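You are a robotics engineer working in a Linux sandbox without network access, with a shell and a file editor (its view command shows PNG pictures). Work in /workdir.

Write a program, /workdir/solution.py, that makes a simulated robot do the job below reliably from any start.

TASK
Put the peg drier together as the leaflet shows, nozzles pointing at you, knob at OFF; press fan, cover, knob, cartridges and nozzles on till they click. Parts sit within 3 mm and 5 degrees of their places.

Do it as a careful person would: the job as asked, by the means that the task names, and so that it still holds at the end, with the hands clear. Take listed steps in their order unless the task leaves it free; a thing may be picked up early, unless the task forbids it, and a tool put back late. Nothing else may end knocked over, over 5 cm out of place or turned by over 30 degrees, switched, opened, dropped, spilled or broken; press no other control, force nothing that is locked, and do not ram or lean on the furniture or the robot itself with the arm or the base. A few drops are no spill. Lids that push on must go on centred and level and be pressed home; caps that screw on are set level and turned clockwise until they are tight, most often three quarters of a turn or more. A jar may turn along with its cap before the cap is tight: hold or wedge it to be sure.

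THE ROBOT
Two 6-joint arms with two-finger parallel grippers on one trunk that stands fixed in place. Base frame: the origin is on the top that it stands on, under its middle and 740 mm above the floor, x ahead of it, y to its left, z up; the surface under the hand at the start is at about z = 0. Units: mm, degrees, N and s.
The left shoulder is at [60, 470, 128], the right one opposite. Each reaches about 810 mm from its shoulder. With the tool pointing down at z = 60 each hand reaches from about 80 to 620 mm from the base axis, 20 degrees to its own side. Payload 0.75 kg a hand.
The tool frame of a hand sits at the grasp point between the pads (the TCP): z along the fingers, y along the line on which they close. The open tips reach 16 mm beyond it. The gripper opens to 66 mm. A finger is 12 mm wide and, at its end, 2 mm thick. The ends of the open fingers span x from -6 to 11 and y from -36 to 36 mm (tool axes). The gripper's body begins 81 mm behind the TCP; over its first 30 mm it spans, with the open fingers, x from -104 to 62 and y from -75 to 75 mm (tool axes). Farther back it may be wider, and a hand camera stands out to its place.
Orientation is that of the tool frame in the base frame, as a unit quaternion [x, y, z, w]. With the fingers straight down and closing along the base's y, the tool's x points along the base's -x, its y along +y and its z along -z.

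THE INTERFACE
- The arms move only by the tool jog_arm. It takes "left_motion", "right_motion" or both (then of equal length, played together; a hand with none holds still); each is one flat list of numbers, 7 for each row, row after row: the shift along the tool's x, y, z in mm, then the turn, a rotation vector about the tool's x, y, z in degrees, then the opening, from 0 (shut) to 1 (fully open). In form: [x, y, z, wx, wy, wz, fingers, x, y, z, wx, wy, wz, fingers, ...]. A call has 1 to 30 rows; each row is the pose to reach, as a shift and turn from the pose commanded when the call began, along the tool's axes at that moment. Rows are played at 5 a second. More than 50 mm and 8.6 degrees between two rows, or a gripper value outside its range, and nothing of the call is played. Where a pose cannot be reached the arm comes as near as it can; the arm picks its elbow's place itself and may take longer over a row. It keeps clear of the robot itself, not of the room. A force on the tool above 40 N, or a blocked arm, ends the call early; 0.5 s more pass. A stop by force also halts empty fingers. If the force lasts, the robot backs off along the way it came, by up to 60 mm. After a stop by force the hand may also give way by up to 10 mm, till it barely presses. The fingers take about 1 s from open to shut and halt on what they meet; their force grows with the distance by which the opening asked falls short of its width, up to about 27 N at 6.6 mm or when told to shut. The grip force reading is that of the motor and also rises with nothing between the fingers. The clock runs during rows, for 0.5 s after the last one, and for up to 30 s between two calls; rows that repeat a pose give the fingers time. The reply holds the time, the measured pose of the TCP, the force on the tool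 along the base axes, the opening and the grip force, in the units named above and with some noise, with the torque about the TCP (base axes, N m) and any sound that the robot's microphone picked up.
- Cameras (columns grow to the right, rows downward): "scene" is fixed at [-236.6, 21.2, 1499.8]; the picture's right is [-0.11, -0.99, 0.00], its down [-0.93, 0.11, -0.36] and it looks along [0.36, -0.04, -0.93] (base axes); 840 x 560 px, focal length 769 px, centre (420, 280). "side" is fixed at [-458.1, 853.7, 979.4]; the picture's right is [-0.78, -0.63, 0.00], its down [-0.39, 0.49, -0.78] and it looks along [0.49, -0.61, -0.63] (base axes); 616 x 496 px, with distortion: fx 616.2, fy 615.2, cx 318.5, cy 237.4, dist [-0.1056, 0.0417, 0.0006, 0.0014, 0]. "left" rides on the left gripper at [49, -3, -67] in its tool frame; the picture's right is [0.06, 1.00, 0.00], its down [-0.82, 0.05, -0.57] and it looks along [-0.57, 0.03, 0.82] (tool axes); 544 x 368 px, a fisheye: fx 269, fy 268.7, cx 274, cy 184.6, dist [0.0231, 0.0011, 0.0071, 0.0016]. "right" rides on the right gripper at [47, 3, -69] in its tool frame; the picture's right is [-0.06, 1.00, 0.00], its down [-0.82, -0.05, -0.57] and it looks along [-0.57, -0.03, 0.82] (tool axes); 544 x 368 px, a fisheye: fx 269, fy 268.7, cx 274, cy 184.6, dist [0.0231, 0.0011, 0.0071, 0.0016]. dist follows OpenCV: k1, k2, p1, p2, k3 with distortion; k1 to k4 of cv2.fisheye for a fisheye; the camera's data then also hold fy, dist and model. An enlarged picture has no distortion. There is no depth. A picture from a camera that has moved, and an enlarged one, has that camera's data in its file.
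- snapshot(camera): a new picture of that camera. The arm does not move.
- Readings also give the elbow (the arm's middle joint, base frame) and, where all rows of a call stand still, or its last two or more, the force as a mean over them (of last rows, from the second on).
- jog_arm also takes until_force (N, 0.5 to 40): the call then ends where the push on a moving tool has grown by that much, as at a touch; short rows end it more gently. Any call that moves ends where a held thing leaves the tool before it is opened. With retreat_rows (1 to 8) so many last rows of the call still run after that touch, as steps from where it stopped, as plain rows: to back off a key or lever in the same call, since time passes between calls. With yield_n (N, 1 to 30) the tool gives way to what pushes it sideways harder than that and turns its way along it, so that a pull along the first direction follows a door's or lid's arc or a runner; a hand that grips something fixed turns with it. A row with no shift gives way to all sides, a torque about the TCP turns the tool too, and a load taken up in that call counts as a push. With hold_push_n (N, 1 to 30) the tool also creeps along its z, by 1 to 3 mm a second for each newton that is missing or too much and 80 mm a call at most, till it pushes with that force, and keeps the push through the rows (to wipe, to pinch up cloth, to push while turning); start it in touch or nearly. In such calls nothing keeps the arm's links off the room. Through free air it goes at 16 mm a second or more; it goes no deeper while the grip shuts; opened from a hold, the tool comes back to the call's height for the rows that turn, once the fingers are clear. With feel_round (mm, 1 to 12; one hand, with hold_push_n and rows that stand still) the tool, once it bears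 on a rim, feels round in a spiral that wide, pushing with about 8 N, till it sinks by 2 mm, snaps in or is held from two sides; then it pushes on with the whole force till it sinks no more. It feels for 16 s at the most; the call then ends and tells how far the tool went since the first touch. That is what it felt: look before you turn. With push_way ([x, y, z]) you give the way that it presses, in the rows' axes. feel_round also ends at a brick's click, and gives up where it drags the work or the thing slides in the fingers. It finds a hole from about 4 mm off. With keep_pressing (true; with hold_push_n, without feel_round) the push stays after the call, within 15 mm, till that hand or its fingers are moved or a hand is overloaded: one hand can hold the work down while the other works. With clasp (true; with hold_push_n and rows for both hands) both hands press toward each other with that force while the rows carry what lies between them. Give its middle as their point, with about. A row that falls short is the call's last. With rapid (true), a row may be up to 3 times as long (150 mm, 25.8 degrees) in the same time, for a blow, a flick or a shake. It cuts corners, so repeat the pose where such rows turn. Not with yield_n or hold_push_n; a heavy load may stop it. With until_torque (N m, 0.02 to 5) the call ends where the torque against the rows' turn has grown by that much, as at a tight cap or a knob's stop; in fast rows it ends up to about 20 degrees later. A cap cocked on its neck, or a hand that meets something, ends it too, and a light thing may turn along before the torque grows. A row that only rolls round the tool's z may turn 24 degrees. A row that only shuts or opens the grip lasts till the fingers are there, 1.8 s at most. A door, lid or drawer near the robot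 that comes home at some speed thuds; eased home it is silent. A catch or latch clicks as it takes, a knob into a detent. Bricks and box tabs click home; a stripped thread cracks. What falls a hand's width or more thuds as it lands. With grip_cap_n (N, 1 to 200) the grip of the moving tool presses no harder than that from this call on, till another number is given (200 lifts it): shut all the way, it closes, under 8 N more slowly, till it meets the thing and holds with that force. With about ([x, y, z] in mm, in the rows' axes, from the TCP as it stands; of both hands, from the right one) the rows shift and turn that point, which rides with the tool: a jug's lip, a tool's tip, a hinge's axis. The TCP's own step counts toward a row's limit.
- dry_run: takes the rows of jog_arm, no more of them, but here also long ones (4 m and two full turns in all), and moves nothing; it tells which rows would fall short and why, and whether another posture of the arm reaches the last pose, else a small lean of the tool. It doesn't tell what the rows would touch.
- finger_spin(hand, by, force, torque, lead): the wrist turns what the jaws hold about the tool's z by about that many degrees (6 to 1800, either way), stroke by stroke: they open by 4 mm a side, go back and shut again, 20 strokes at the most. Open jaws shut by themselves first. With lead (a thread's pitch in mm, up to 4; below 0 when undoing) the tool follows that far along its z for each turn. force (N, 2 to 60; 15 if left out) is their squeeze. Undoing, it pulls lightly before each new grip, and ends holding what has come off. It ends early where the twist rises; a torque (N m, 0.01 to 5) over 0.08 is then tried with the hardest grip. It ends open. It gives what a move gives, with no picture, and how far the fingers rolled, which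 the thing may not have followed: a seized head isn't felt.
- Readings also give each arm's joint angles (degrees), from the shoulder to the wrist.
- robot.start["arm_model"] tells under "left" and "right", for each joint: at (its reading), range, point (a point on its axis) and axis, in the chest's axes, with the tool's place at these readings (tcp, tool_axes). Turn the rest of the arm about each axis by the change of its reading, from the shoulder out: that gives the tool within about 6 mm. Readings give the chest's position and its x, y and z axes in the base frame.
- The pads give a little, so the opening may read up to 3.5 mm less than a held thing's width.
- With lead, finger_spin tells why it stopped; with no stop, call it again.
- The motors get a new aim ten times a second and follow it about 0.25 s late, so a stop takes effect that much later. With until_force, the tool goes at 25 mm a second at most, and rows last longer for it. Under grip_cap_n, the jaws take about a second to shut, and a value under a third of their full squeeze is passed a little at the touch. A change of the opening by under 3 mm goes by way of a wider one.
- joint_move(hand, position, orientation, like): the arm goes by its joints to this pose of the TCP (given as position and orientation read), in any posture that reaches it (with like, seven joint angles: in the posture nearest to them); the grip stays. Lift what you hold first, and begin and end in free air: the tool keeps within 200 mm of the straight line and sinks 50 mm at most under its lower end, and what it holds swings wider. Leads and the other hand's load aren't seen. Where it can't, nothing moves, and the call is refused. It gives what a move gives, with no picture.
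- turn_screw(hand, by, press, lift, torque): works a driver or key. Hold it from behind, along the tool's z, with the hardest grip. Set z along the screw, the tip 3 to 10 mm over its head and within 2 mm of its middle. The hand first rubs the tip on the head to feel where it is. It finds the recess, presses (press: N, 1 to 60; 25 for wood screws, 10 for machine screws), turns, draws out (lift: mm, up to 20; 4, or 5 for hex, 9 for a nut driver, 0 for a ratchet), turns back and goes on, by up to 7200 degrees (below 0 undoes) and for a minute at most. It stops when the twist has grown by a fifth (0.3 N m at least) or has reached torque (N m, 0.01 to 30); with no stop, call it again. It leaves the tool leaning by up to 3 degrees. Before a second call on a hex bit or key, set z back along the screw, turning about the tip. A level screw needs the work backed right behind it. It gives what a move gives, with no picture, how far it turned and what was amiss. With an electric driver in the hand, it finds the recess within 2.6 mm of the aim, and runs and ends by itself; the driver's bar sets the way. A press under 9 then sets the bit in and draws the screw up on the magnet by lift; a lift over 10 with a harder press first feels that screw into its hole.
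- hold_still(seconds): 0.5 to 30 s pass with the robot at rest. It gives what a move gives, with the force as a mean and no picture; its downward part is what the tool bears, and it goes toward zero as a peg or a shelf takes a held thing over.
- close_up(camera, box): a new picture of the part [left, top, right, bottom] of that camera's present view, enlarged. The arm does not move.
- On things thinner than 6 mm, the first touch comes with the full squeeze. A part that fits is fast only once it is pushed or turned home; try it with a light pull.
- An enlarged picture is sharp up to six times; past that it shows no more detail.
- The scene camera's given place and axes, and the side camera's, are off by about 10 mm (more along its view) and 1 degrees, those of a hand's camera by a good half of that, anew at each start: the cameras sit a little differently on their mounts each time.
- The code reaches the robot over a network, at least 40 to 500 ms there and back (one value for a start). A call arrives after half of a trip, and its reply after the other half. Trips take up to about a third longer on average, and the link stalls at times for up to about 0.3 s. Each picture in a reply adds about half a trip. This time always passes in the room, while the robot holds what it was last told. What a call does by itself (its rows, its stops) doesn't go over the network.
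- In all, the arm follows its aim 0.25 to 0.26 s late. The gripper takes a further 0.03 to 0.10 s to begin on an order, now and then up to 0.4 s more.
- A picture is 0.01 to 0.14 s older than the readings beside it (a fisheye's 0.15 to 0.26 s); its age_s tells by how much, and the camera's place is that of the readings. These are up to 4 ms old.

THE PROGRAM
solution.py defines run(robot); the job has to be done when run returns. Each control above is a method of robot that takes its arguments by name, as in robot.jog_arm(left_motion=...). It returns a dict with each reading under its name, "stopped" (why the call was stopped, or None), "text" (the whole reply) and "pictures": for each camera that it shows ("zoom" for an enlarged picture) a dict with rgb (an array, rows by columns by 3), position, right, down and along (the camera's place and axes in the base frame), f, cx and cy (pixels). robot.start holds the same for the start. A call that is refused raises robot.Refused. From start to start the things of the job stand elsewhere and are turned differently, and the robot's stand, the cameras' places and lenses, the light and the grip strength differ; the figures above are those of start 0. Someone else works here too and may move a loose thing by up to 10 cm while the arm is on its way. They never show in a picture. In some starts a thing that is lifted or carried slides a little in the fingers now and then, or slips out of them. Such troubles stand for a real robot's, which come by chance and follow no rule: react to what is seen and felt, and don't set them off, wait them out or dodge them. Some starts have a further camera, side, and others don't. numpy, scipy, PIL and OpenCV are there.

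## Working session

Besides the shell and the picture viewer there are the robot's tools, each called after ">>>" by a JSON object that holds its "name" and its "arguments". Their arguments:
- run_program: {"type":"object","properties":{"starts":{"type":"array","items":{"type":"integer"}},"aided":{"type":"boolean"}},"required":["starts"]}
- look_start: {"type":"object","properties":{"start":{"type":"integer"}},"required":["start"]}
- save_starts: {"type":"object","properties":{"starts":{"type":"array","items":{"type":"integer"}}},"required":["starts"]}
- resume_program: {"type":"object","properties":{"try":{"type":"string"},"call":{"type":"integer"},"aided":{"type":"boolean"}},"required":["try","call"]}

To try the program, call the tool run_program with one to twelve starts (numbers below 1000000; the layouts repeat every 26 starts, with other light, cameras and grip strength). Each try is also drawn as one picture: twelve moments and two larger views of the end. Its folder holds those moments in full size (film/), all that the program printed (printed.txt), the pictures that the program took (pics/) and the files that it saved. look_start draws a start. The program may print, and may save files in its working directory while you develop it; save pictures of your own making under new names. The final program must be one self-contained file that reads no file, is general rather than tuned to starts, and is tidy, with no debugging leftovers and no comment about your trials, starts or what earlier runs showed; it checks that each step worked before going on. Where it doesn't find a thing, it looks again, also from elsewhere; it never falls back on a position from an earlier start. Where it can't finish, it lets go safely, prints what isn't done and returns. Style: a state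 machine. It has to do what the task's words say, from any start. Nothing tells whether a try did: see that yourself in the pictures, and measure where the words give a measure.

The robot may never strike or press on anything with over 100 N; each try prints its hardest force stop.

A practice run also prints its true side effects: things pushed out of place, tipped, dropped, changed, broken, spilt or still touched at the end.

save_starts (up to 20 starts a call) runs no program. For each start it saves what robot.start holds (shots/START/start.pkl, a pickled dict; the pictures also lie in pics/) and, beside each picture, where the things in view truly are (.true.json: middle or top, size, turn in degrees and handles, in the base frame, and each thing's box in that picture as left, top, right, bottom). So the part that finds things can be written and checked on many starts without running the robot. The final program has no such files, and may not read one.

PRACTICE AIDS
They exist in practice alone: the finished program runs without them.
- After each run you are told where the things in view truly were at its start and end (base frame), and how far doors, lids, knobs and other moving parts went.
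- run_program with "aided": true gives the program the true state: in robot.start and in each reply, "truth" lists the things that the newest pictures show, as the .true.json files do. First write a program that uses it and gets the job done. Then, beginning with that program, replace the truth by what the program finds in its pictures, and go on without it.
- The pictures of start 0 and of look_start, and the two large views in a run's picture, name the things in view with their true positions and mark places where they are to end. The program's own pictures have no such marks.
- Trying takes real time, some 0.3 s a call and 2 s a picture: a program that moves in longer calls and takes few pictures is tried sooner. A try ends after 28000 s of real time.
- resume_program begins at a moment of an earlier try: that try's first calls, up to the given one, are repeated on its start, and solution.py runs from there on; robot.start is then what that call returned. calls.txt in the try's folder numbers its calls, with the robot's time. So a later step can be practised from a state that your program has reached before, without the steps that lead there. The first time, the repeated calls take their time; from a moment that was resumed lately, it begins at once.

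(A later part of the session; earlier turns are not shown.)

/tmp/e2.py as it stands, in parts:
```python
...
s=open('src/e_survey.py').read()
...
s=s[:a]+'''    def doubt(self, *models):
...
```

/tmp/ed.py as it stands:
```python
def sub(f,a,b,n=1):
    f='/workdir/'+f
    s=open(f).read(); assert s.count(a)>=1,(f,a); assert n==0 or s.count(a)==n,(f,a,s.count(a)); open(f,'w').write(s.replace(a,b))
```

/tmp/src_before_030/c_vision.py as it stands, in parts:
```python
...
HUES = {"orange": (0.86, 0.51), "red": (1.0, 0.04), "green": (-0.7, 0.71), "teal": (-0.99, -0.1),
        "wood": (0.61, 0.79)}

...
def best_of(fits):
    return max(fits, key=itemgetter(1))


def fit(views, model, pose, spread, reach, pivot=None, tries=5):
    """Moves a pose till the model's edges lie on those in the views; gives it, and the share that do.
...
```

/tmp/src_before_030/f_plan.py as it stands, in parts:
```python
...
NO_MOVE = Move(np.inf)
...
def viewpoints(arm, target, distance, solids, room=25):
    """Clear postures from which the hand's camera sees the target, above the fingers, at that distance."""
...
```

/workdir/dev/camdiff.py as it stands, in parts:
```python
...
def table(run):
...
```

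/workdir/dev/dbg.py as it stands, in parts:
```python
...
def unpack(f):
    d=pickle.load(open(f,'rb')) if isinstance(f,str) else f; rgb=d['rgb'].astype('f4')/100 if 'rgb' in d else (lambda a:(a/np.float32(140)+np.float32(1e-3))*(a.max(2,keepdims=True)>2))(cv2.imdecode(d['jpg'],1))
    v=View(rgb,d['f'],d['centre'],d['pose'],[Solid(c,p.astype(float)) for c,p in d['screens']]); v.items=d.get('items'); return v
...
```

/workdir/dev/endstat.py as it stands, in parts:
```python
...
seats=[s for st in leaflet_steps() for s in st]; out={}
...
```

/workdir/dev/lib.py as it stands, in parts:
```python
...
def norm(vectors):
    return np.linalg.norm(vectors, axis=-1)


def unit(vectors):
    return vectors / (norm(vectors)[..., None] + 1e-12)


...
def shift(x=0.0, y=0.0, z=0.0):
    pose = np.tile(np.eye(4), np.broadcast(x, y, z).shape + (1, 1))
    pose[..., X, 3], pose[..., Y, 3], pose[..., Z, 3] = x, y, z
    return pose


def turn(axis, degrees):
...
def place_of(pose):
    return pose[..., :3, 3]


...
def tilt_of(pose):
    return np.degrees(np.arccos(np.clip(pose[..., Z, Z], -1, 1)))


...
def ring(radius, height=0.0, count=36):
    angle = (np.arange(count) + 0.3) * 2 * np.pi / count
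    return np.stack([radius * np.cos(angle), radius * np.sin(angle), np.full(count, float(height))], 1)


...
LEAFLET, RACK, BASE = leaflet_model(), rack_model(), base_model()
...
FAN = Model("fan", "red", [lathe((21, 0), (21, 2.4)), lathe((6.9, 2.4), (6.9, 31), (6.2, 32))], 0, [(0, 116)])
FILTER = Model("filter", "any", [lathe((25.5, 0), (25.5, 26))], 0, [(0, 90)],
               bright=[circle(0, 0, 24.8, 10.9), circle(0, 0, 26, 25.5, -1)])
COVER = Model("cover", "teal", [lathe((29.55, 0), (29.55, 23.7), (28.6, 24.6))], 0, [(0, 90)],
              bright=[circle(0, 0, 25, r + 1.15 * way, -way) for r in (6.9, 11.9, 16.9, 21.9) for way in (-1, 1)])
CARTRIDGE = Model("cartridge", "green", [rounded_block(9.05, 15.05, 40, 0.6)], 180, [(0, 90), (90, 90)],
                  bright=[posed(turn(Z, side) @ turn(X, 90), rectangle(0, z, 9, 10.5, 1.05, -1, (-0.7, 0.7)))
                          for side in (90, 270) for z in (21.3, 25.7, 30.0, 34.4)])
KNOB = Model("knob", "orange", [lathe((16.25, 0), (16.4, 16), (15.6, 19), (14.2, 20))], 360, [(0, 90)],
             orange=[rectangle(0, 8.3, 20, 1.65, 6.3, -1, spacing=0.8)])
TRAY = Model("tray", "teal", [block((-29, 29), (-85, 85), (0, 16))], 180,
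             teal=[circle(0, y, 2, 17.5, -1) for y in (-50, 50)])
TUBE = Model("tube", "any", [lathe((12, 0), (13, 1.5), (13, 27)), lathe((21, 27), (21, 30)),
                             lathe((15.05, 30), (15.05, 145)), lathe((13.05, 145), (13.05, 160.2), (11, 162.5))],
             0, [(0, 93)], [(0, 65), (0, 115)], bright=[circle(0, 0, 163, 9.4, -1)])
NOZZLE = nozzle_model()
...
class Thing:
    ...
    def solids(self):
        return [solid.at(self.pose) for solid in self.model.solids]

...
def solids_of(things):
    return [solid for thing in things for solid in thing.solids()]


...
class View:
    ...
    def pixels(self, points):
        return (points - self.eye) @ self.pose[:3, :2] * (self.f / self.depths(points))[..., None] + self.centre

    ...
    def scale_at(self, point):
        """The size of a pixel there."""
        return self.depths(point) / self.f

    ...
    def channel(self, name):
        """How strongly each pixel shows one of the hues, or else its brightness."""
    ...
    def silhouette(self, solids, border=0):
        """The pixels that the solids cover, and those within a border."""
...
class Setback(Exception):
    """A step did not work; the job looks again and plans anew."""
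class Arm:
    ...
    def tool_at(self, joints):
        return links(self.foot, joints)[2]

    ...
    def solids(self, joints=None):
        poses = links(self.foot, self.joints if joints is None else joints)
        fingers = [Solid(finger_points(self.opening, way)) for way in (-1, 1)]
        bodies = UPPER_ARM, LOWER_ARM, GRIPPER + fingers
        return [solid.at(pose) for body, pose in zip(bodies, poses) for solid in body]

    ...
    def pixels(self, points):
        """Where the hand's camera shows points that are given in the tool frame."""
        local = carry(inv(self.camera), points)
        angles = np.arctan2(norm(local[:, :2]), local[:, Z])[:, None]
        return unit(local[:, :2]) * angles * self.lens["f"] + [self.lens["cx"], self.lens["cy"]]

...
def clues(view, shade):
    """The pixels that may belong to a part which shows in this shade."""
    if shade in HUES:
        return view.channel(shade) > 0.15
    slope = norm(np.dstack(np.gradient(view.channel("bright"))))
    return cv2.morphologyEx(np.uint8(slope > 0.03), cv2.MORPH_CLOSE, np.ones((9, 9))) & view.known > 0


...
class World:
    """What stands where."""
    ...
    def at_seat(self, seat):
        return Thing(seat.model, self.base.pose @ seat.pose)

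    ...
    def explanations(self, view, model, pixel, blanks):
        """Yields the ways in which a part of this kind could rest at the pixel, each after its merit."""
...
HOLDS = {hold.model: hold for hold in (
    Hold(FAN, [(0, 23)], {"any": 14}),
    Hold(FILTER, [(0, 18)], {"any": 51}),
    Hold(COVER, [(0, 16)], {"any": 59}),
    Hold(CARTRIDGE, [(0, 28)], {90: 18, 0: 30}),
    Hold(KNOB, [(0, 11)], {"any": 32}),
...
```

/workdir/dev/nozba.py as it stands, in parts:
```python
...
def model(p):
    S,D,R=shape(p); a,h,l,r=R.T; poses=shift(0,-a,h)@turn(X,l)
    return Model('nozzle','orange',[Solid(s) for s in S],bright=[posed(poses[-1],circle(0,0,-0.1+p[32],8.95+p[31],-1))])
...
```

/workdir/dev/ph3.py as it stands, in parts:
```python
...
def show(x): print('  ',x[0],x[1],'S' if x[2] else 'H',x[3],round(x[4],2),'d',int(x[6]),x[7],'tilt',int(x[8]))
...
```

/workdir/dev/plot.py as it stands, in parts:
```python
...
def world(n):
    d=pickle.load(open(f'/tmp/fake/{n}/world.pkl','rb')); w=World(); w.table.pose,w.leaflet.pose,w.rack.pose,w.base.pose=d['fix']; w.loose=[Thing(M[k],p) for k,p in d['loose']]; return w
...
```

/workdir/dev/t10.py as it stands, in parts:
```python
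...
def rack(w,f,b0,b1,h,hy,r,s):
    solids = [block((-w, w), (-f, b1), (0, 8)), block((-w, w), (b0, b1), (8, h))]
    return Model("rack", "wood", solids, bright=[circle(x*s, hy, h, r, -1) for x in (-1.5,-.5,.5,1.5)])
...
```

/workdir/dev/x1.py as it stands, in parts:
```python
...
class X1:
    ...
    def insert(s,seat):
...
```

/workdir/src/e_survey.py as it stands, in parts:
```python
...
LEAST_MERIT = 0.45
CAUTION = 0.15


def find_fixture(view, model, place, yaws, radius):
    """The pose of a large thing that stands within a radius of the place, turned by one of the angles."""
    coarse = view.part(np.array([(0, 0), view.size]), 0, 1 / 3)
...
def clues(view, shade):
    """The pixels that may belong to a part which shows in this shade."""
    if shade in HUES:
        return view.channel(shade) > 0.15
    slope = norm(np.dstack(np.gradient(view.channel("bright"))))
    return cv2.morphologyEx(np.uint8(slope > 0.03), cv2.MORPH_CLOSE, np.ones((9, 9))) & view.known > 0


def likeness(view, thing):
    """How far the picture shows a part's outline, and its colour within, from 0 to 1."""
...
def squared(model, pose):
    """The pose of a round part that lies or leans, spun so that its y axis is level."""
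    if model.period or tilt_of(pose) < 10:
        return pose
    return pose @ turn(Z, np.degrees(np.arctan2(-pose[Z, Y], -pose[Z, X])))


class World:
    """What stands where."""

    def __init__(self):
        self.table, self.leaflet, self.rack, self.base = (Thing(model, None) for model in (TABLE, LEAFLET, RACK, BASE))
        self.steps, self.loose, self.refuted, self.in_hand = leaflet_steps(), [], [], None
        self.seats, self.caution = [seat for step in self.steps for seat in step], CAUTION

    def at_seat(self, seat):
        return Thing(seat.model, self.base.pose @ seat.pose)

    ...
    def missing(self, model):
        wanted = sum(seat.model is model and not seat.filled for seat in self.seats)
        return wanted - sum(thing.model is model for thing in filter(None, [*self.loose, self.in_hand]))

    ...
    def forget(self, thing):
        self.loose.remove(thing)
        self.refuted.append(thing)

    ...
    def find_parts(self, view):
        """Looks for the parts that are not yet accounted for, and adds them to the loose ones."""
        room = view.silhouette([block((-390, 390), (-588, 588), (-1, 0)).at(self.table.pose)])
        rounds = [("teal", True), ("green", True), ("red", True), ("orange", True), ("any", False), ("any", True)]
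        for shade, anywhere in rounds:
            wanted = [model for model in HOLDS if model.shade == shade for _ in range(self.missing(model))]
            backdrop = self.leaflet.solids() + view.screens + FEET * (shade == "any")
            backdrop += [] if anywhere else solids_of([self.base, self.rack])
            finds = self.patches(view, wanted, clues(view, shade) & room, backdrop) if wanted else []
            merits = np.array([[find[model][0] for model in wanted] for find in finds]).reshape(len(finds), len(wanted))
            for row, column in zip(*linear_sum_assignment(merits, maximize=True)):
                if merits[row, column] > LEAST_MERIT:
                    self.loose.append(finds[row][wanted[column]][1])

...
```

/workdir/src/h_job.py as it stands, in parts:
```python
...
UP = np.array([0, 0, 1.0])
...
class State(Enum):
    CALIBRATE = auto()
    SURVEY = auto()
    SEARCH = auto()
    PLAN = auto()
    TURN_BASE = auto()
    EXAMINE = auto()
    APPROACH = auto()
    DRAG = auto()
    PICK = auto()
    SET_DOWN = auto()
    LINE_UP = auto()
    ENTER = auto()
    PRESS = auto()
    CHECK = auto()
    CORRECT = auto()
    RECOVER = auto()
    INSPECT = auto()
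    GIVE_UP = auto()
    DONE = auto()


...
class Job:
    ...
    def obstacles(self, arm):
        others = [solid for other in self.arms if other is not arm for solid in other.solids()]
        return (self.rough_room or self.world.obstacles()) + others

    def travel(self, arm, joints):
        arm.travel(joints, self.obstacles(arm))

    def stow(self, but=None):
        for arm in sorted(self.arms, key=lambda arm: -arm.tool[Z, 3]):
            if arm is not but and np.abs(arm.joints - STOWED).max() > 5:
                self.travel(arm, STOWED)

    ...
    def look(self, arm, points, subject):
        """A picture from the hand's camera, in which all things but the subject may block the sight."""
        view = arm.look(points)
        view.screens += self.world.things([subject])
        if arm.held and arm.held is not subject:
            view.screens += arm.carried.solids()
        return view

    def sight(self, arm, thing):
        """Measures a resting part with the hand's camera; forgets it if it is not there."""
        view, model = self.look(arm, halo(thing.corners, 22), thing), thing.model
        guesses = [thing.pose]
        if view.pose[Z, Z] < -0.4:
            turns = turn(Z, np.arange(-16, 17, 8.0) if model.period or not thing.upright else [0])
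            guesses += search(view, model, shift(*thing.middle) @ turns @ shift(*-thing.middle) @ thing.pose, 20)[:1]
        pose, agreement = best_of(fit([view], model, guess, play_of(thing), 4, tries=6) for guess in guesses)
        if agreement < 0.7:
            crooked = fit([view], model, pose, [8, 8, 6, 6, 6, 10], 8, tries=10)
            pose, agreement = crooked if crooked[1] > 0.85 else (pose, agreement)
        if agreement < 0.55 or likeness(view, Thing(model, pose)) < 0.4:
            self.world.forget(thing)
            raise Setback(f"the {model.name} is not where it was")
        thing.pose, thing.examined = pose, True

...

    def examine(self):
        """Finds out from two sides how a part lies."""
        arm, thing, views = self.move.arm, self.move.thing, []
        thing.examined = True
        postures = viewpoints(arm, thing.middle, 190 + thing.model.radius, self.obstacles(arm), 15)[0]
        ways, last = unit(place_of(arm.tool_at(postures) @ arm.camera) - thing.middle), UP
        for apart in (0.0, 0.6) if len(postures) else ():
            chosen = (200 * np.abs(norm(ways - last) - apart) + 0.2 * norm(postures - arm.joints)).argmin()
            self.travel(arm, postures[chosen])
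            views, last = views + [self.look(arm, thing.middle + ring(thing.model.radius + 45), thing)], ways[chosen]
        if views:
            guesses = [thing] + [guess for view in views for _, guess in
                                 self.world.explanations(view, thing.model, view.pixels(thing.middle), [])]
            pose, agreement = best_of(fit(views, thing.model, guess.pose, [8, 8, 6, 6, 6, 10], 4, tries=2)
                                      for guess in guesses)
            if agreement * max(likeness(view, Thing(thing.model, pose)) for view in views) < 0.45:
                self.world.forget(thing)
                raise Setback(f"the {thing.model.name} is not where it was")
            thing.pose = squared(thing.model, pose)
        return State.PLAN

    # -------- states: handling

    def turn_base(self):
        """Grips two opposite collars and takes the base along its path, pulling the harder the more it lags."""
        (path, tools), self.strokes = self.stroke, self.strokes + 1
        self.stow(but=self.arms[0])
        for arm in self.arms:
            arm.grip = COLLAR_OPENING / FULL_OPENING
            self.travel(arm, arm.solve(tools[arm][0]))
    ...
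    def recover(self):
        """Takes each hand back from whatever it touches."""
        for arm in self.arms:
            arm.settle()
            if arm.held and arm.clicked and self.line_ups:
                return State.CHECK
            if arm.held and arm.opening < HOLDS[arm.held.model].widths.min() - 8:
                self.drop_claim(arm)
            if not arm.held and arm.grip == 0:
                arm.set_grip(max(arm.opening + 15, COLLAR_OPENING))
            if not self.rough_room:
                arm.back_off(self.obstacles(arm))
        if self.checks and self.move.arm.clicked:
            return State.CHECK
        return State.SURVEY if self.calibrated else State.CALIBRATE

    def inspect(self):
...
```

```bash
cd /workdir && cat src/d_arm.py
```

```text
# ---------------------------------------------------------------- the arms

SHOULDERS = {"left": (60, 470, 128), "right": (60, -470, 128)}
SENSES = {"left": (-1, 1, 1, -1, 1, -1), "right": (1, 1, 1, 1, 1, 1)}
ELBOW, FOREARM, HAND = (59.55, 0, 300), 300.0, 199.8
LOWEST = np.array([-110, -70, 20, -150, 10, -168.0])
HIGHEST = np.array([110, 66, 160, 150, 120, 168.0])
STOWED = np.array([0, -12, 38, 0, 30, 0.0])
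SWUNG_IN = {"left": np.array([-60, 25, 30, 0, 20, 0.0]), "right": np.array([60, 25, 30, 0, 20, 0.0])}
FRICTION = np.array([0.11, 0.05, 0.1, 0.14, 0.19, 0.12])
FRICTION_PER_LOAD = np.array([0, 0.72, 0.5, 0, 0.3, 0])
LEAST_REVERSAL = np.array([0.06, 0.3, 0.3, 0.25, 0.25, 0.2])
STIFFNESS = np.array([1100, 6900, 5900, 1200, 1300, 1000.0])
FULL_OPENING = 66.0
PAD = 10.0
PAD_POINT = np.array([0, 0, PAD])

FINGER = np.array([[16, -2, 8, 0, 2], [-42, -24, 24, 5, 27], [-56, -29, 27, 7, 27], [-74, -21, 18, 7, 27.0]])
UPPER_ARM = [block((-25, 25), (-25, 25), (130, 315))]
LOWER_ARM = [block((-45, 45), (-48, 48), (-30, 100)), block((-28, 28), (-28, 28), (90, 180)),
             block((-45, 45), (-48, 48), (170, 330))]
GRIPPER = [block((-22, 28), (-76, 76), (-105, -72)), block((-40, 14), (-24, 24), (-135, -85)),
           block((-118, -62), (-23, 23), (-138, -93)), block((-65, -40), (-15, 15), (-135, -110)),
           block((38, 64), (-16, 16), (-98, -72)), block((-35, 35), (-40, 40), (-220, -135))]
LINK_BEADS = [np.vstack([solid.beads() for solid in link]) + [0, 0, 0, 4] for link in (UPPER_ARM, LOWER_ARM, GRIPPER)]


def finger_points(opening, way):
    """Points on the surface of one finger; FINGER holds its sections as z, x from, x to, y from, y to."""
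    heights = np.array([16, 10, 2, -8, -19, -30, -42, -56, -74])
    sections = np.array([np.interp(-heights, -FINGER[:, 0], column) for column in FINGER.T]).T
    return np.array([(x, way * (opening / 2 + y), z) for z, x0, x1, y0, y1 in sections
                     for x in (x0, (x0 + x1) / 2, x1) for y in (y0, y1)])


def hand_beads(opening):
    points = np.vstack([finger_points(opening, way) for way in (-1, 1)])
    return np.vstack([LINK_BEADS[2], np.column_stack([points, np.zeros(len(points))])])


def links(foot, joints):
    """The poses of upper arm, forearm and tool."""
    waist, shoulder, elbow, roll, pitch, spin = np.moveaxis(joints, -1, 0)
    upper = foot @ turn(Z, waist) @ turn(Y, shoulder)
    lower = upper @ shift(*ELBOW) @ turn(Y, elbow)
    return upper, lower, lower @ shift(z=FOREARM) @ turn(Z, roll) @ turn(Y, pitch) @ turn(Z, spin) @ shift(z=HAND)


def solve(foot, tool):
    """The joint angles for tool poses; not a number where the arm is too short."""
    tool = inv(foot) @ tool
    x, y, z = np.moveaxis(place_of(tool) - HAND * tool[..., :3, Z], -1, 0)
    upper, crook, out = norm(np.array(ELBOW)), np.arctan2(ELBOW[X], ELBOW[Z]), np.hypot(x, y)
    cosine = (out ** 2 + z ** 2 - upper ** 2 - FOREARM ** 2) / (2 * upper * FOREARM)
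    bend = np.arccos(np.where(np.abs(cosine) < 1.01, cosine.clip(-1, 1), np.nan))
    lean = np.arctan2(out, z) - np.arctan2(FOREARM * np.sin(bend), upper + FOREARM * np.cos(bend))
    waist, shoulder, elbow = np.degrees([np.arctan2(y, x), lean - crook, bend + crook])
    wrist = turn(Y, -shoulder - elbow) @ turn(Z, -waist) @ tool
    roll, spin = np.arctan2(wrist[..., Y, Z], wrist[..., X, Z]), np.arctan2(wrist[..., Z, Y], -wrist[..., Z, X])
    return np.stack([waist, shoulder, elbow, np.degrees(roll), tilt_of(wrist), np.degrees(spin)], -1)


def slack(joints):
    """How far the joints are from a limit, or the wrist from the waist's axis; negative if not allowed."""
    wrist_out = np.sin(np.radians(joints[..., 1] + 11)) + np.sin(np.radians(joints[..., 1] + joints[..., 2]))
    room = np.minimum(np.minimum(joints - LOWEST, HIGHEST - joints).min(-1), 100 * (wrist_out - 0.3))
    return np.nan_to_num(room, nan=-99.0)


def sag_of(joints):
    """How far gravity pulls each joint past its command."""
    shoulder, elbow, roll, pitch = np.radians(joints[1:5])
    upper, lower = np.sin(shoulder + 0.2), np.sin(shoulder + elbow)
    hand = lower * np.cos(pitch) + np.cos(shoulder + elbow) * np.sin(pitch) * np.cos(roll)
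    return np.array([0, 0.655 * upper + 0.635 * lower + 0.05 * hand, 0.52 * lower + 0.06 * hand, 0, 0.25 * hand, 0])


def sweep(turns):
    """About how far any point of the arm moves at the most when the joints turn by these angles."""
    return np.radians(np.abs(turns)) @ [500, 500, 400, 180, 200, 100]


def between(start, end, spacing):
    return np.linspace(start, end, 2 + int(sweep(end - start) / spacing))


class Setback(Exception):
    """A step did not work; the job looks again and plans anew."""


class Arm:
    """One arm with its gripper and camera.

    `reading`, `aim` and commands are in the robot's own terms; `joints` and `tool` are corrected by the
    calibration, which is `foot`, `offsets` and `mount`. Straight moves stop short of the solids in `bounds`.
    """

    def __init__(self, robot, side):
        self.robot, self.side = robot, side
        self.nominal = self.foot = shift(*SHOULDERS[side])
        self.offsets, self.mount = np.zeros(6), np.eye(4)
        self.held, self.grasp, self.grip, self.bounds = None, None, 1.0, []
        self.ways, self.bias, self.clicked = np.zeros(6), np.zeros(6), False
        self.note(robot.start)
        self.aim = self.reading
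        self.lens = robot.start["pictures"][side]
        self.white, self.bracket = white_of(self.lens), inv(self.reading) @ camera_pose(self.lens)

    def note(self, reply):
        self.reading = shift(*reply[f"{self.side}_position"])
        self.reading[:3, :3] = Rotation.from_quat(reply[f"{self.side}_orientation"]).as_matrix()
        self.opening = reply[f"{self.side}_opening"]
        for sound in re.findall(r"\b(snap|click|pop)\b", reply["text"]):
            self.clicked = sound != "pop"

    def solve(self, tool):
        return solve(self.foot, tool)

    def tool_at(self, joints):
        return links(self.foot, joints)[2]

    @property
    def joints(self):
        return solve(self.nominal, self.reading) + self.offsets

    @property
    def command(self):
        return solve(self.nominal, self.aim) + self.offsets

    @property
    def tool(self):
        return self.tool_at(self.joints)

    @property
    def camera(self):
        """The camera's pose in the tool frame."""
        return self.bracket @ self.mount

    @property
    def carried(self):
        """The held part, where it is now."""
        return Thing(self.held.model, self.tool @ self.grasp)

    def slopes(self, point):
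        """How a point of the tool moves with each joint, in mm a degree."""
        places = carry(self.tool_at(self.joints + 0.01 * np.eye(7, 6)), [point])[:, 0]
        return (places[:6] - places[6]).T / 0.01

    def fingers(self):
        return [Solid(finger_points(self.opening, way)).at(self.tool) for way in (-1, 1)]

    def solids(self, joints=None):
        poses = links(self.foot, self.joints if joints is None else joints)
        fingers = [Solid(finger_points(self.opening, way)) for way in (-1, 1)]
        bodies = UPPER_ARM, LOWER_ARM, GRIPPER + fingers
        return [solid.at(pose) for body, pose in zip(bodies, poses) for solid in body]

    def gaps(self, joints, solids, opening=None, load=None, limit=30):
        """The room round the arm in each of the postures, with the beads of a load given in the tool frame."""
        hand = hand_beads(self.opening if opening is None else opening)
        beads = [*LINK_BEADS[:2], hand if load is None else np.vstack([hand, load])]
        centres = np.concatenate([carry(pose, b[:, :3]) for pose, b in zip(links(self.foot, joints), beads)], -2)
        return clearance(centres, np.concatenate([b[:, 3] for b in beads]), solids, limit)

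    def load(self):
        if self.held is None:
            return None
        beads = self.held.model.beads
        return np.column_stack([carry(self.grasp, beads[:, :3]), beads[:, 3]])

    def pixels(self, points):
        """Where the hand's camera shows points that are given in the tool frame."""
        local = carry(inv(self.camera), points)
        angles = np.arctan2(norm(local[:, :2]), local[:, Z])[:, None]
        return unit(local[:, :2]) * angles * self.lens["f"] + [self.lens["cx"], self.lens["cy"]]

    def sees(self, points, solids):
        """Which points the hand's camera sees past the solids; both are given in the tool frame."""
        pixels, size = self.pixels(points), np.array(self.lens["rgb"].shape[1::-1])
        hidden = np.any([solid.hides(place_of(self.camera), points, 2) for solid in solids], 0)
        return ((pixels > 15) & (pixels < size - 15)).all(1) & ~hidden

    def look(self, points):
        """An enlarged picture that holds the given points, taken once the arm has come to rest."""
        self.note(self.robot.hold_still(seconds=0.5))
        picture = close_up(self.robot, self.side, self.pixels(carry(inv(self.tool), points)))
        view = View.of(picture, self.tool @ self.camera, self.white)
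        view.screens = self.fingers()
        return view

    def rows(self, commands):
        """The rows of a call that commands these postures."""
        poses = links(self.nominal, np.asarray(commands) - self.offsets)[2]
        return poses, np.column_stack([motion_of(inv(self.aim) @ poses), np.full(len(poses), self.grip)])

    def jog(self, commands):
        jog_together({self: commands})

    def take_aim(self, command):
        """Gives a command outright; jogs count from the commanded pose, which the readings do not tell."""
        aim = links(self.nominal, command - self.offsets)[2]
        place, turned = place_of(aim).tolist(), Rotation.from_matrix(aim[:3, :3]).as_quat().tolist()
        like = np.insert((command - self.offsets) * SENSES[self.side], 2, 0).tolist()
        with suppress(self.robot.Refused):
            self.note(self.robot.joint_move(hand=self.side, position=place, orientation=turned, like=like))
            self.aim, self.bias = aim, np.zeros(6)

    def take_command(self):
        """Gives the first command; an elbow that is nearly straight, or past it, is bent the usual way."""
        self.take_aim(self.command + max(35 - self.command[2], 0) * np.array([0, -0.7, 1, 0, -0.3, 0]))

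    def settle(self):
        """Takes back any push, leaving the tool where it is."""
        self.bias = np.zeros(6)
        self.take_aim(self.command_for(self.joints, 0))

    def command_for(self, joints, ways, torques=0.0):
        """The command that takes the joints to a posture along these ways, against gravity, friction and torques."""
        load = torques / STIFFNESS - sag_of(joints)
        return joints + self.bias + load + ways * (FRICTION + FRICTION_PER_LOAD * np.abs(load))

    def learn(self, before):
        """Corrects the commands' bias by what the joints did in a move through free air."""
        surplus = self.command - self.command_for(self.joints, self.ways)
        telling = ((self.joints - before) * self.ways > 0.2) | (surplus * self.ways > 0)
        self.bias += 0.7 * telling * surplus.clip(-0.7, 0.7)

    def play(self, commands):
        """Plays commanded postures, adding rows where a step is too long for one."""
        rows = [self.command]
        for end in commands:
            tools = self.tool_at(np.linspace(rows[-1], end, 11))
            steps = 10 * motion_of(inv(tools[:-1]) @ tools[1:])
            count = 1 + int(max(norm(steps[:, :3]).max() / 47, norm(steps[:, 3:]).max() / 8.2))
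            rows += list(np.linspace(rows[-1], end, count + 1)[1:])
        rows = np.array(rows[1:])
        while len(rows):
            count = np.sum(np.maximum.accumulate(norm(self.rows(rows[:30])[1][:, 3:6])) < 165)
            self.jog(rows[:count])
            rows = rows[count:]

    def follow(self, path):
        """Takes the joints through the postures in free air."""
        commands, before = [], self.joints
        for last, joints in zip([before, *path], path):
            self.ways = np.where(np.abs(joints - last) > 0.1, np.sign(joints - last), self.ways)
            commands += [self.command_for(joints, self.ways)]
        self.play(commands)
        self.learn(before)
        if norm(motion_of(inv(self.tool_at(path[-1])) @ self.tool) * [1, 1, 1, 3, 3, 3]) > 45:
            raise Setback(f"the {self.side} arm did not get where it was sent")

    def line(self, goal, step=15.0, least=1.0):
        """Moves the tool straight toward the goal, by `step` mm a row; there must be room for the least share."""
        start = self.tool
        motion = motion_of(inv(start) @ goal)
        count = 1 + int(max(norm(motion[:3]), 4 * norm(motion[3:])) / step)
        path = self.solve(start @ pose_of(motion * np.linspace(0, 1, count + 1)[:, None]))
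        gaps = self.gaps(np.nan_to_num(path), self.bounds)
        free = np.cumprod((slack(path) > -4)[1:] & (gaps[1:] > min(gaps[0] - 1, -4)))
        if free.mean() < least:
            raise Setback(f"the {self.side} arm has no room for a straight move")
        self.follow(path[1:1 + free.sum()])

    def reachable(self, tool):
        """The posture for a pose of the tool that is close by."""
        joints = self.solve(tool)
        if not np.abs(joints - self.joints).max() < 45:
            raise Setback(f"the {self.side} arm cannot reach its aim")
        return joints

    def glide(self, command, point, step):
        """Changes the command evenly, by `step` mm a row at a point of the tool."""
        count = 1 + int(norm(self.slopes(point) @ (command - self.command)) / step)
        self.play(np.linspace(self.command, command, count + 1)[1:])

    def ease(self, goal, point):
        """A short move in free air that puts a point of the tool in its place, sparing the joints small reversals."""
        joints, slopes = self.joints, self.slopes(point)
        steps = self.reachable(goal) - joints
        idle = np.abs(steps) < np.where(np.sign(steps) == self.ways, 0.03, LEAST_REVERSAL)
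        missing, free = slopes @ (steps * idle), slopes * ~idle
        steps = steps * ~idle + np.linalg.solve(free.T @ free + np.eye(6), free.T @ missing)
        self.ways = np.where(idle, self.ways, np.sign(steps))
        self.glide(np.where(idle, self.command, self.command_for(joints + steps, self.ways)), point, 6)
        self.learn(joints)

    def miss(self, goal, point):
        """How far a point of the tool is from where it would be at the goal."""
        return (carry(self.tool, [point]) - carry(goal, [point]))[0]

    def home_in(self, goal, point, way, tolerance):
        """Nears the goal along the way in ever shorter steps, till a point of the tool is on the line to it."""
        for distance in (11, 7, 5, 3.5, 2.5):
            self.ease(shift(*-distance * way) @ goal, point)
            if distance <= 7 and norm(np.cross(self.miss(goal, point), way)) < tolerance:
                break

    def lower(self, depth):
        """Shifts the command straight down."""
        self.glide(self.reachable(shift(z=-depth) @ self.tool_at(self.command)), np.zeros(3), 2.5)

    def press(self, goal, point, force):
        """Commands what it takes to bear straight down at a point of the tool, with the tool at the goal."""
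        torques = -force * np.degrees(self.slopes(point)[Z])
        loaded = np.abs(torques) > 30 * abs(force)
        self.ways = np.where(loaded, np.sign(torques), self.ways)
        self.glide(self.command_for(self.reachable(goal), loaded * self.ways, torques), point, 3)

    def drag(self, goal, force):
        """The commands that take the tool to a goal close by while the pads bear with a force."""
        joints = self.reachable(goal)
        self.ways = np.where(np.abs(joints - self.joints) > 0.1, np.sign(joints - self.joints), 0)
        command = self.command_for(joints, self.ways, np.degrees(force @ self.slopes(PAD_POINT)))
        return np.linspace(self.command, command, 4)[1:]

    def route(self, goal, solids):
        """The shortest way to a posture, over a few in between; it may be narrow only near its ends."""
        start, load = self.joints, self.load()
        ends = np.array([start, goal])
        end_gaps = self.gaps(ends, solids, load=load) - 2
        lifts = [end - [0, lift, 0, 0, 0, 0] for end in (start, goal) for lift in (8, 18, 35)]
        random = np.random.default_rng(0)
        for count, widening, room in ((0, 0.15, 22), (40, 0.15, 22), (120, 0.07, 16), (160, 0.03, 10), (200, 0, 6)):
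            shares = random.uniform(-0.25, 1.25, size=(count, 6)).clip(0, 1)
            shares[::3] = random.integers(2, size=(len(shares[::3]), 1))
            strays = random.normal(size=(count, 6)) * [15, 15, 20, 15, 20, 15] - [0, 15, 10, 0, 0, 0]
            mixes = start + shares * (goal - start) + strays * random.uniform(0.3, 1.1, size=(count, 1))
            stops = np.vstack([lifts, mixes])
            stops = np.vstack([start, goal, stops[(self.gaps(stops, solids, load=load) > 10) & (slack(stops) > 0)]])
            lengths, checked = norm((stops[:, None] - stops) * [1, 1, 1, 0.5, 0.5, 0.3]) + 10, set()
            for _ in range(200):
                total, before = dijkstra(lengths, indices=0, return_predecessors=True)
                if np.isinf(total[1]):
                    break
                order = [1]
                while order[0] != 0:
                    order.insert(0, before[order[0]])
                for a, b in set(zip(order, order[1:])) - checked:
                    way = between(stops[a], stops[b], 20)
                    need = (end_gaps + widening * sweep(way[:, None] - ends)).min(1).clip(None, room)
                    if (self.gaps(way, solids, load=load) < need).any():
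                        lengths[a, b] = lengths[b, a] = 0
                        break
                    checked.add((a, b))
                else:
                    return stops[order]
        raise Setback(f"no clear way for the {self.side} arm")

    def travel(self, goal, solids):
        """Moves to a posture by a clear way, starting and stopping gently."""
        if slack(goal) < -4:
            raise Setback(f"the {self.side} arm cannot reach its aim")
        stops = self.route(goal, solids)
        dense = np.vstack([between(a, b, 8) for a, b in zip(stops, stops[1:])])
        poses = self.tool_at(dense)
        steps = motion_of(inv(poses[:-1]) @ poses[1:])
        paces = np.maximum(norm(steps[:, :3]) / 36, norm(steps[:, 3:]) / 7)
        clock = np.append(0, np.maximum(paces, np.abs(np.diff(dense, axis=0)).max(1) / 9).cumsum())
        count = int(clock[-1]) + 3
        speeds = np.minimum(1, np.minimum(np.arange(1, count + 1), np.arange(count, 0, -1)) / 3)
        times = speeds.cumsum() / speeds.sum() * clock[-1]
        self.bias = np.zeros(6)
        self.follow(np.array([np.interp(times, clock, column) for column in dense.T]).T)
        if np.abs(self.bias).max() > 0.45:
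            self.take_aim(self.command)

    def back_off(self, solids):
        """Draws the hand out of a tight place, straight up or along the fingers."""
        options = np.array([shift(z=50) @ self.tool] + ([] if self.held else [self.tool @ shift(z=-50)]))
        options = options[slack(self.solve(options)) > -4]
        gap, *gaps = self.gaps(np.vstack([self.joints, self.solve(options)]), solids, load=self.load())
        if gap < min(12, max(gaps, default=-np.inf) + 2):
            self.line(options[np.argmax(gaps)], 8)

        self.grip = float(np.clip(opening / FULL_OPENING, 0, 1))
        self.jog([self.command] * 2)


def jog_together(commands):
    """Plays commanded postures for one arm, or as many for each of both, in one call."""
    plans = {arm: arm.rows(postures) for arm, postures in commands.items()}
    motions = {f"{arm.side}_motion": rows.ravel().round(3).tolist() for arm, (_, rows) in plans.items()}
    reply = next(iter(plans)).robot.jog_arm(**motions)
    for arm, (poses, _) in plans.items():
        arm.note(reply)
        arm.aim, arm.bias = (arm.reading, np.zeros(6)) if reply["stopped"] else (poses[-1], arm.bias)
    if reply["stopped"]:
        raise Setback(reply["stopped"])
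    if "out of reach" in reply["text"]:
        raise Setback("a pose was out of reach")


def close_up(robot, camera, pixels):
    """An enlarged picture of the part of a camera's view that holds the given pixels."""
    size = np.array(robot.start["pictures"][camera]["rgb"].shape[1::-1])
    low, high = pixels.min(0).clip(0, size - 60), pixels.max(0).clip(60, size)
    spare = np.maximum(60 - (high - low), 0) / 2
    box = np.append(low - spare, high + spare).round().astype(int).tolist()
    return robot.close_up(camera=camera, box=box)["pictures"]["zoom"]


def scene_view(robot, scale=0.8):
    """Enlarged pictures of the table from the scene camera, joined into one that looks straight down."""
    wide = robot.start["pictures"]["scene"]
    camera = View.of(wide, camera_pose(wide), white_of(wide))
    space = block((-130, 780), (-680, 640), (0, 170)).corners
    ground = np.array([camera.point_at(pixel, 0) for pixel in camera.pixels(space)])
    left, far, size = ground[:, Y].max(), ground[:, X].max(), (np.ptp(ground, axis=0)[[Y, X]] / scale).astype(int)
    grid = np.mgrid[:size[1], :size[0]].astype(np.float32) * scale
    spots = camera.pixels(np.dstack([far - grid[0], left - grid[1], 0 * grid[0]]))
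    pixels = camera.pixels(space).clip(0, camera.size)
    zoom = np.clip(camera.depths(np.array([300, 0, 0])) / camera.f / scale, 1.5, 3.5)
    counts = np.ceil(np.ptp(pixels, axis=0) / camera.size * zoom - 0.2).astype(int)
    cuts = [np.linspace(low, high, count + 1) for low, high, count in zip(pixels.min(0), pixels.max(0), counts)]
    rgb = sample(wide["rgb"], spots) * 0
    for (x0, x1), (y0, y1) in product(*(zip(cut, cut[1:]) for cut in cuts)):
        inside = cv2.inRange(spots, (x0 - 0.5, y0 - 0.5), (x1 - 0.5, y1 - 0.5)) > 0
        if inside.mean() > 0.002:
            tile = close_up(robot, "scene", np.array([(x0 - 3, y0 - 3), (x1 + 3, y1 + 3)]))
            within = (spots[inside] - camera.centre) * tile["f"] / camera.f + [tile["cx"] - 0.5, tile["cy"] - 0.5]
            full = np.zeros_like(spots)
            full[inside] = within
            rgb[inside] = sample(tile["rgb"], full)[inside]
    picture = {"rgb": rgb, "known": rgb.any(2, keepdims=True), "f": camera.eye[Z] / scale,
               "cx": (left - camera.eye[Y]) / scale + 0.5, "cy": (far - camera.eye[X]) / scale + 0.5}
    return View.of(picture, shift(*camera.eye) @ turn(Z, -90) @ turn(X, 180), white_of(wide))
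```

View /workdir/v/g335.png

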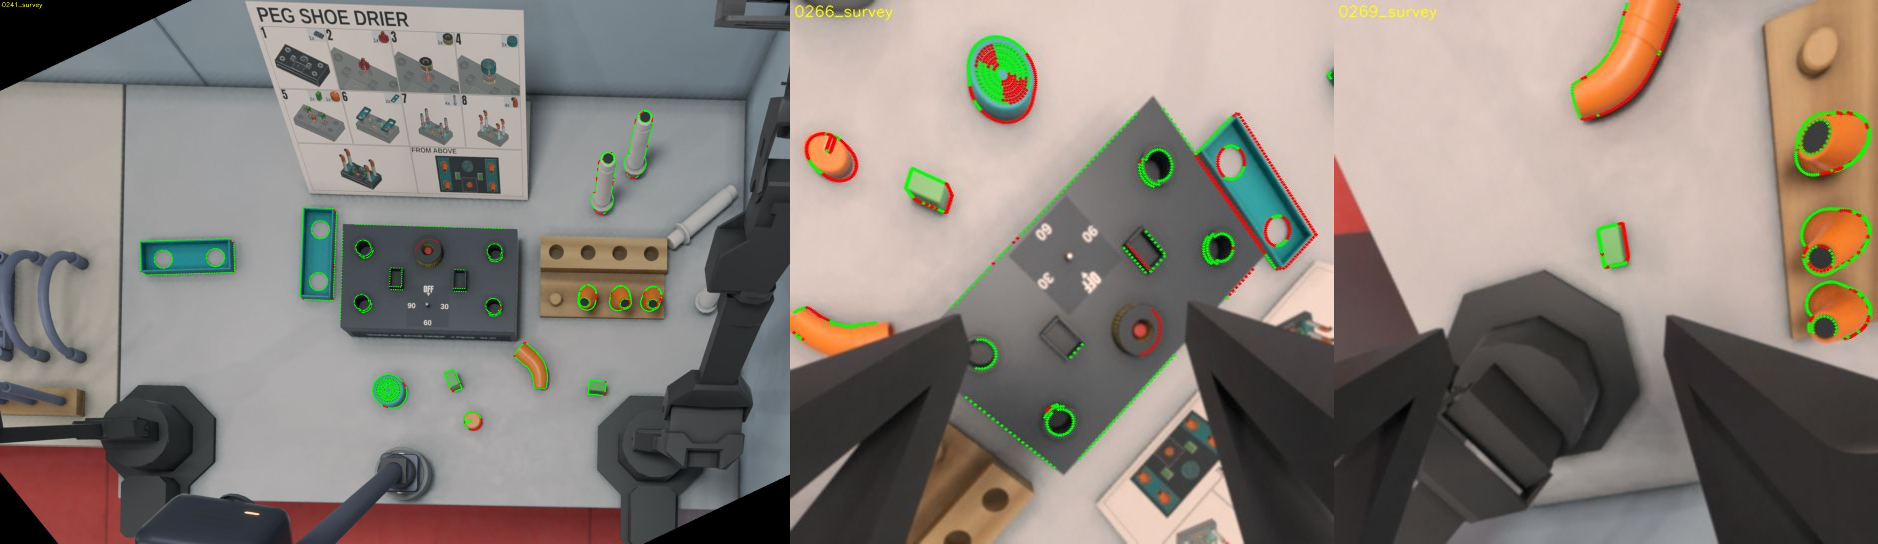

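```bash
cd /workdir && export OMP_NUM_THREADS=1 && cat > /tmp/t1.py <<'E'
import sys,glob; sys.path.insert(0,'/workdir/dev')
from dbg import *
d='/workdir/runs/031_start335/fits/'
M={m.name:m for m in [*HOLDS,BASE]}
for n in ['0241','0251','0262','0266','0317','0344']:
    v=unpack(d+n+'_survey.pkl'); w=World()
    items=v.items
    w.base.pose=[p for k,p in items if k=='base'][0]; w.loose=[Thing(M[k],p) for k,p in items if k!='base']
    w.table.pose=shift(320,-20); w.leaflet.pose=shift(520,0)@turn(Z,-90); w.rack.pose=shift(380,-370)@turn(Z,-90)
    w.seats[0].filled=True
    t=w.at_seat(w.seats[1]); px=v.pixels(t.middle)
    known=solids_of(w.loose+w.seated)
    sc=v.scale_at(t.middle)
    mask=clues(v,'any'); m2=mask&~v.silhouette(known,5/sc)
    dens=cv2.blur(np.float32(m2),(int(16/sc)|1,)*2); x,y=px.astype(int); r=int(30/sc)
    print(n,'scale %.2f'%sc,'density near',dens[y-r:y+r,x-r:x+r].max().round(2))
    arms=list(v.screens)
    for name,kn in (('fan known',known),('fan not known',solids_of(w.loose))):
        v.screens=arms+kn
        m,th=max(w.explanations(v,FILTER,px,kn),key=itemgetter(0))
        print('   ',name,'merit %.2f'%m,th.middle-t.middle,'tilt',tilt_of(th.pose).round())
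E
python /tmp/t1.py
```

```text
0241 scale 0.75 density near 0.33
    fan known merit 0.56 [-3.7  -0.79  7.03] tilt 0.0
    fan not known merit 0.56 [-3.71 -0.77  7.03] tilt 0.0
0251 scale 0.75 density near 0.7
    fan known merit 0.23 [-54.42  48.41  19.73] tilt 89.0
    fan not known merit 0.23 [-54.42  48.41  19.73] tilt 89.0
0262 scale 0.75 density near 0.4
    fan known merit 0.47 [-3.72 -2.54  7.04] tilt 0.0
    fan not known merit 0.36 [-4.53 -0.42 20.  ] tilt 87.0
0266 scale 1.00 density near 0.44
    fan known merit 0.57 [-2.77 -0.08  7.03] tilt 0.0
    fan not known merit 0.56 [-2.82 -0.04  7.03] tilt 0.0
0317 scale 0.75 density near 0.4
    fan known merit 0.57 [-3.67 -0.8   7.03] tilt 0.0
    fan not known merit 0.56 [-3.67 -0.81  7.03] tilt 0.0
0344 scale 0.97 density near 0.62
    fan known merit 0.73 [-2.12 -0.51  7.1 ] tilt 0.0
    fan not known merit 0.73 [-2.12 -0.51  7.1 ] tilt 0.0
```

```bash
cd /workdir && export OMP_NUM_THREADS=1 && cat > /tmp/t2.py <<'E'
import sys,glob; sys.path.insert(0,'/workdir/dev')
from dbg import *
M={m.name:m for m in [*HOLDS,BASE]}
ims=[]
for f in sorted(glob.glob('/workdir/runs/03[01]_start*/fits/*check_filter.pkl')):
    v=unpack(f); t=Thing(FILTER,v.items[0][1]); ins=v.silhouette(t.solids()); p=v.rgb[ins]
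    a,b=p[:,0]-p[:,1],p[:,1]-p[:,2]; g=p.mean(1); s=(b/(g+.1)>.15)&(a<b)
    d=os.path.dirname(f) if 0 else f.rsplit('/',1)[0]
    sv=unpack(sorted(glob.glob(d+'/*_survey.pkl'))[0]); ff=[p for k,p in sv.items if k=='filter']
    out=''
    if ff:
        t=Thing(FILTER,ff[0]); q=sv.rgb[sv.silhouette(t.solids())]; a2,b2,g2=q[:,0]-q[:,1],q[:,1]-q[:,2],q.mean(1); s2=(b2/(g2+.1)>.15)
        out=f'scene share {s2.mean():.2f} angle {np.degrees(np.arctan2(np.median(b2[s2]),np.median(a2[s2]))):.0f} sat {np.median((b2/(g2+.1))[s2]):.2f} grey {np.median(g2[s2]):.2f}'
    w=sv.channel('wood')>.15; q=sv.rgb[w]
    print(f.split('/')[3],f'hand share {s.mean():.2f} angle {np.degrees(np.arctan2(np.median(b[s]),np.median(a[s]))):.0f} sat {np.median((b/(g+.1))[s]):.2f} grey {np.median(g[s]):.2f}',out,f'wood {np.degrees(np.arctan2(np.median(q[:,1]-q[:,2]),np.median(q[:,0]-q[:,1]))):.0f}')
E
python /tmp/t2.py 2>&1 | grep -v Warn
```

```text
030_start1 hand share 0.32 angle 73 sat 0.44 grey 0.41 scene share 0.02 angle 84 sat 0.16 grey 0.29 wood 51
030_start221 hand share 0.33 angle 73 sat 0.46 grey 0.37  wood 50
030_start226 hand share 0.33 angle 78 sat 0.43 grey 0.28 scene share 0.29 angle 75 sat 0.36 grey 0.35 wood 51
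030_start243 hand share 0.34 angle 75 sat 0.42 grey 0.36 scene share 0.21 angle 79 sat 0.31 grey 0.31 wood 52
030_start323 hand share 0.33 angle 73 sat 0.43 grey 0.39  wood 55
030_start330 hand share 0.26 angle 75 sat 0.42 grey 0.37 scene share 0.30 angle 75 sat 0.36 grey 0.35 wood 52
030_start330 hand share 0.32 angle 77 sat 0.44 grey 0.33 scene share 0.30 angle 75 sat 0.36 grey 0.35 wood 52
030_start39 hand share 0.33 angle 77 sat 0.42 grey 0.36 scene share 0.23 angle 77 sat 0.33 grey 0.29 wood 50
030_start53 hand share 0.33 angle 75 sat 0.44 grey 0.36 scene share 0.03 angle 84 sat 0.19 grey 0.28 wood 50
030_start79 hand share 0.32 angle 75 sat 0.44 grey 0.41  wood 55
030_start91 hand share 0.34 angle 75 sat 0.44 grey 0.33 scene share 0.28 angle 74 sat 0.33 grey 0.31 wood 50
031_start13 hand share 0.32 angle 75 sat 0.44 grey 0.34 scene share 0.29 angle 77 sat 0.35 grey 0.34 wood 52
031_start323 hand share 0.33 angle 72 sat 0.45 grey 0.46  wood 49
031_start334 hand share 0.39 angle 73 sat 0.44 grey 0.41 scene share 0.19 angle 81 sat 0.31 grey 0.30 wood 52
031_start334 hand share 0.33 angle 72 sat 0.43 grey 0.40 scene share 0.19 angle 81 sat 0.31 grey 0.30 wood 52
031_start335 hand share 0.34 angle 77 sat 0.41 grey 0.33 scene share 0.33 angle 77 sat 0.38 grey 0.43 wood 52
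031_start336 hand share 0.34 angle 75 sat 0.42 grey 0.45 scene share 0.26 angle 79 sat 0.33 grey 0.39 wood 54
031_start337 hand share 0.33 angle 73 sat 0.40 grey 0.37 scene share 0.29 angle 75 sat 0.35 grey 0.36 wood 51
031_start344 hand share 0.33 angle 74 sat 0.45 grey 0.39 scene share 0.29 angle 75 sat 0.34 grey 0.39 wood 51
031_start345 hand share 0.33 angle 77 sat 0.50 grey 0.41 scene share 0.17 angle 78 sat 0.30 grey 0.25 wood 49
031_start352 hand share 0.31 angle 74 sat 0.45 grey 0.30 scene share 0.20 angle 76 sat 0.31 grey 0.38 wood 49
031_start354 hand share 0.32 angle 69 sat 0.44 grey 0.35 scene share 0.18 angle 82 sat 0.28 grey 0.29 wood 51
031_start39 hand share 0.32 angle 75 sat 0.45 grey 0.38 scene share 0.23 angle 74 sat 0.33 grey 0.29 wood 50
031_start79 hand share 0.32 angle 75 sat 0.44 grey 0.41 scene share 0.10 angle 90 sat 0.22 grey 0.32 wood 55
```

```bash
cd /workdir && export OMP_NUM_THREADS=1 && cp -r src /tmp/src_before_031 && python - <<'E'
import sys; sys.path.insert(0,'/workdir/dev')
from ed import sub
sub('src/c_vision.py','''        "wood": (0.61, 0.79)}''','''        "wood": (0.61, 0.79), "ochre": (0.21, 0.98)}''')
sub('src/e_survey.py','''        rounds = [("teal", True), ("green", True), ("red", True), ("orange", True), ("any", False), ("any", True)]
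        for shade, anywhere in rounds:
            wanted = [model for model in HOLDS if model.shade == shade for _ in range(self.missing(model))]
''','''        for shade, kinds, anywhere in SEARCH_ROUNDS:
            wanted = [model for model in kinds for _ in range(self.missing(model))]
''')
sub('src/e_survey.py','''CAUTION = 0.15
''','''CAUTION = 0.15
SEARCH_ROUNDS = [("teal", [COVER, TRAY], True), ("green", [CARTRIDGE], True), ("red", [FAN], True),
                 ("orange", [KNOB, NOZZLE], True), ("any", [FILTER, TUBE], False), ("ochre", [FILTER], True),
                 ("any", [FILTER, TUBE], True)]
''')
sub('src/e_survey.py','''    """The pixels that may belong to a part which shows in this shade."""
    if shade in HUES:
''','''    """The pixels that may belong to a part which shows in this shade; of the ochre pleats only a strip may show."""
    if shade == "ochre":
        return cv2.dilate(np.uint8(view.channel(shade) > 0.15), np.ones((7, 7))) > 0
    if shade in HUES:
''')
sub('src/e_survey.py','''class World:
    """What stands where."""
''','''def confirm(views, thing, guesses):
    """Fits a part to close views, starting from each of the poses; gives whether it shows in them."""
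    pose, agreement = best_of(fit(views, thing.model, guess, [8, 8, 6, 6, 6, 10], 4, tries=2) for guess in guesses)
    if agreement * max(likeness(view, Thing(thing.model, pose)) for view in views) < LEAST_MERIT:
        return False
    thing.pose, thing.examined = squared(thing.model, pose), True
    return True


class World:
    """What stands where."""
''')
sub('src/h_job.py','''    RECOVER = auto()
''','''    RECOVER = auto()
    LOOK_IN = auto()
''')
sub('src/h_job.py','''    def sight(self, arm, thing):
''','''    def close_views(self, arm, thing):
        """Yields a view of a part from above and one from aside, if the arm can take them."""
        postures = viewpoints(arm, thing.middle, 190 + thing.model.radius, self.obstacles(arm), 15)[0]
        ways, last = unit(place_of(arm.tool_at(postures) @ arm.camera) - thing.middle), UP
        for apart in (0.0, 0.6) if len(postures) else ():
            chosen = (200 * np.abs(norm(ways - last) - apart) + 0.2 * norm(postures - arm.joints)).argmin()
            self.travel(arm, postures[chosen])
            last = ways[chosen]
            yield self.look(arm, thing.middle + ring(thing.model.radius + 45), thing)

    def sight(self, arm, thing):
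''')
a=open('src/h_job.py').read()
i=a.index('    def examine(self):'); j=a.index('    # -------- states: handling')
a=a[:i]+'''    def examine(self):
        """Finds out from two sides how a part lies."""
        thing = self.move.thing
        thing.examined = True
        views = list(self.close_views(self.move.arm, thing))
        guesses = [guess.pose for view in views
                   for _, guess in self.world.explanations(view, thing.model, view.pixels(thing.middle), [])]
        if views and not confirm(views, thing, [thing.pose, *guesses]):
            self.world.forget(thing)
            raise Setback(f"the {thing.model.name} is not where it was")
        return State.PLAN

'''+a[j:]
open('src/h_job.py','w').write(a)
sub('src/h_job.py','''        return State.SURVEY if self.calibrated else State.CALIBRATE
''','''        if self.move.seat and not self.move.seat.filled and self.world.missing(self.move.seat.model) > 0:
            return State.LOOK_IN
        return State.SURVEY if self.calibrated else State.CALIBRATE

    def look_in(self):
        """Looks whether a lost part has dropped into the seat that it was meant for."""
        arm, seat = self.move.arm, self.move.seat
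        thing, self.move, self.checks = self.world.at_seat(seat), NO_MOVE, 0
        self.stow(but=arm)
        views = list(self.close_views(arm, thing))
        if not (views and confirm(views, thing, shift(z=np.linspace(0, seat.entry, 4)) @ thing.pose)):
            return State.SURVEY
        self.world.loose.append(thing)
        return State.PLAN
''')
E
grep -n "self.move\b" src/h_job.py | sed -n 1,80p | cut -c1-150 | grep -n "recover\|in_hand\|put_away\|checks"; python - <<'E'
import sys; sys.path.insert(0,'/workdir/dev')
E
grep -n "HOLDS = " -A9 src/f_plan.py | head -12
```

```text
8:321:            self.move = self.planner.put_away(self.move)
30:564:        if self.checks and self.move.arm.clicked:
33:573:        thing, self.move, self.checks = self.world.at_seat(seat), NO_MOVE, 0
34:598:            self.move = self.planner.put_away(self.move)
47:HOLDS = {hold.model: hold for hold in (
48-    Hold(FAN, [(0, 23)], {"any": 14}),
49-    Hold(FILTER, [(0, 18)], {"any": 51}),
50-    Hold(COVER, [(0, 16)], {"any": 59}),
51-    Hold(CARTRIDGE, [(0, 28)], {90: 18, 0: 30}),
52-    Hold(KNOB, [(0, 11)], {"any": 32}),
53-    Hold(TRAY, [(0, 10), (25, 10), (-25, 10)], {90: 58}),
54-    Hold(TUBE, [(0, 120), (0, 85), (0, 50)], {"any": 30}, -10),
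55-    Hold(NOZZLE, [(0, 25)], {"any": 34}, -10),
56-)}
```

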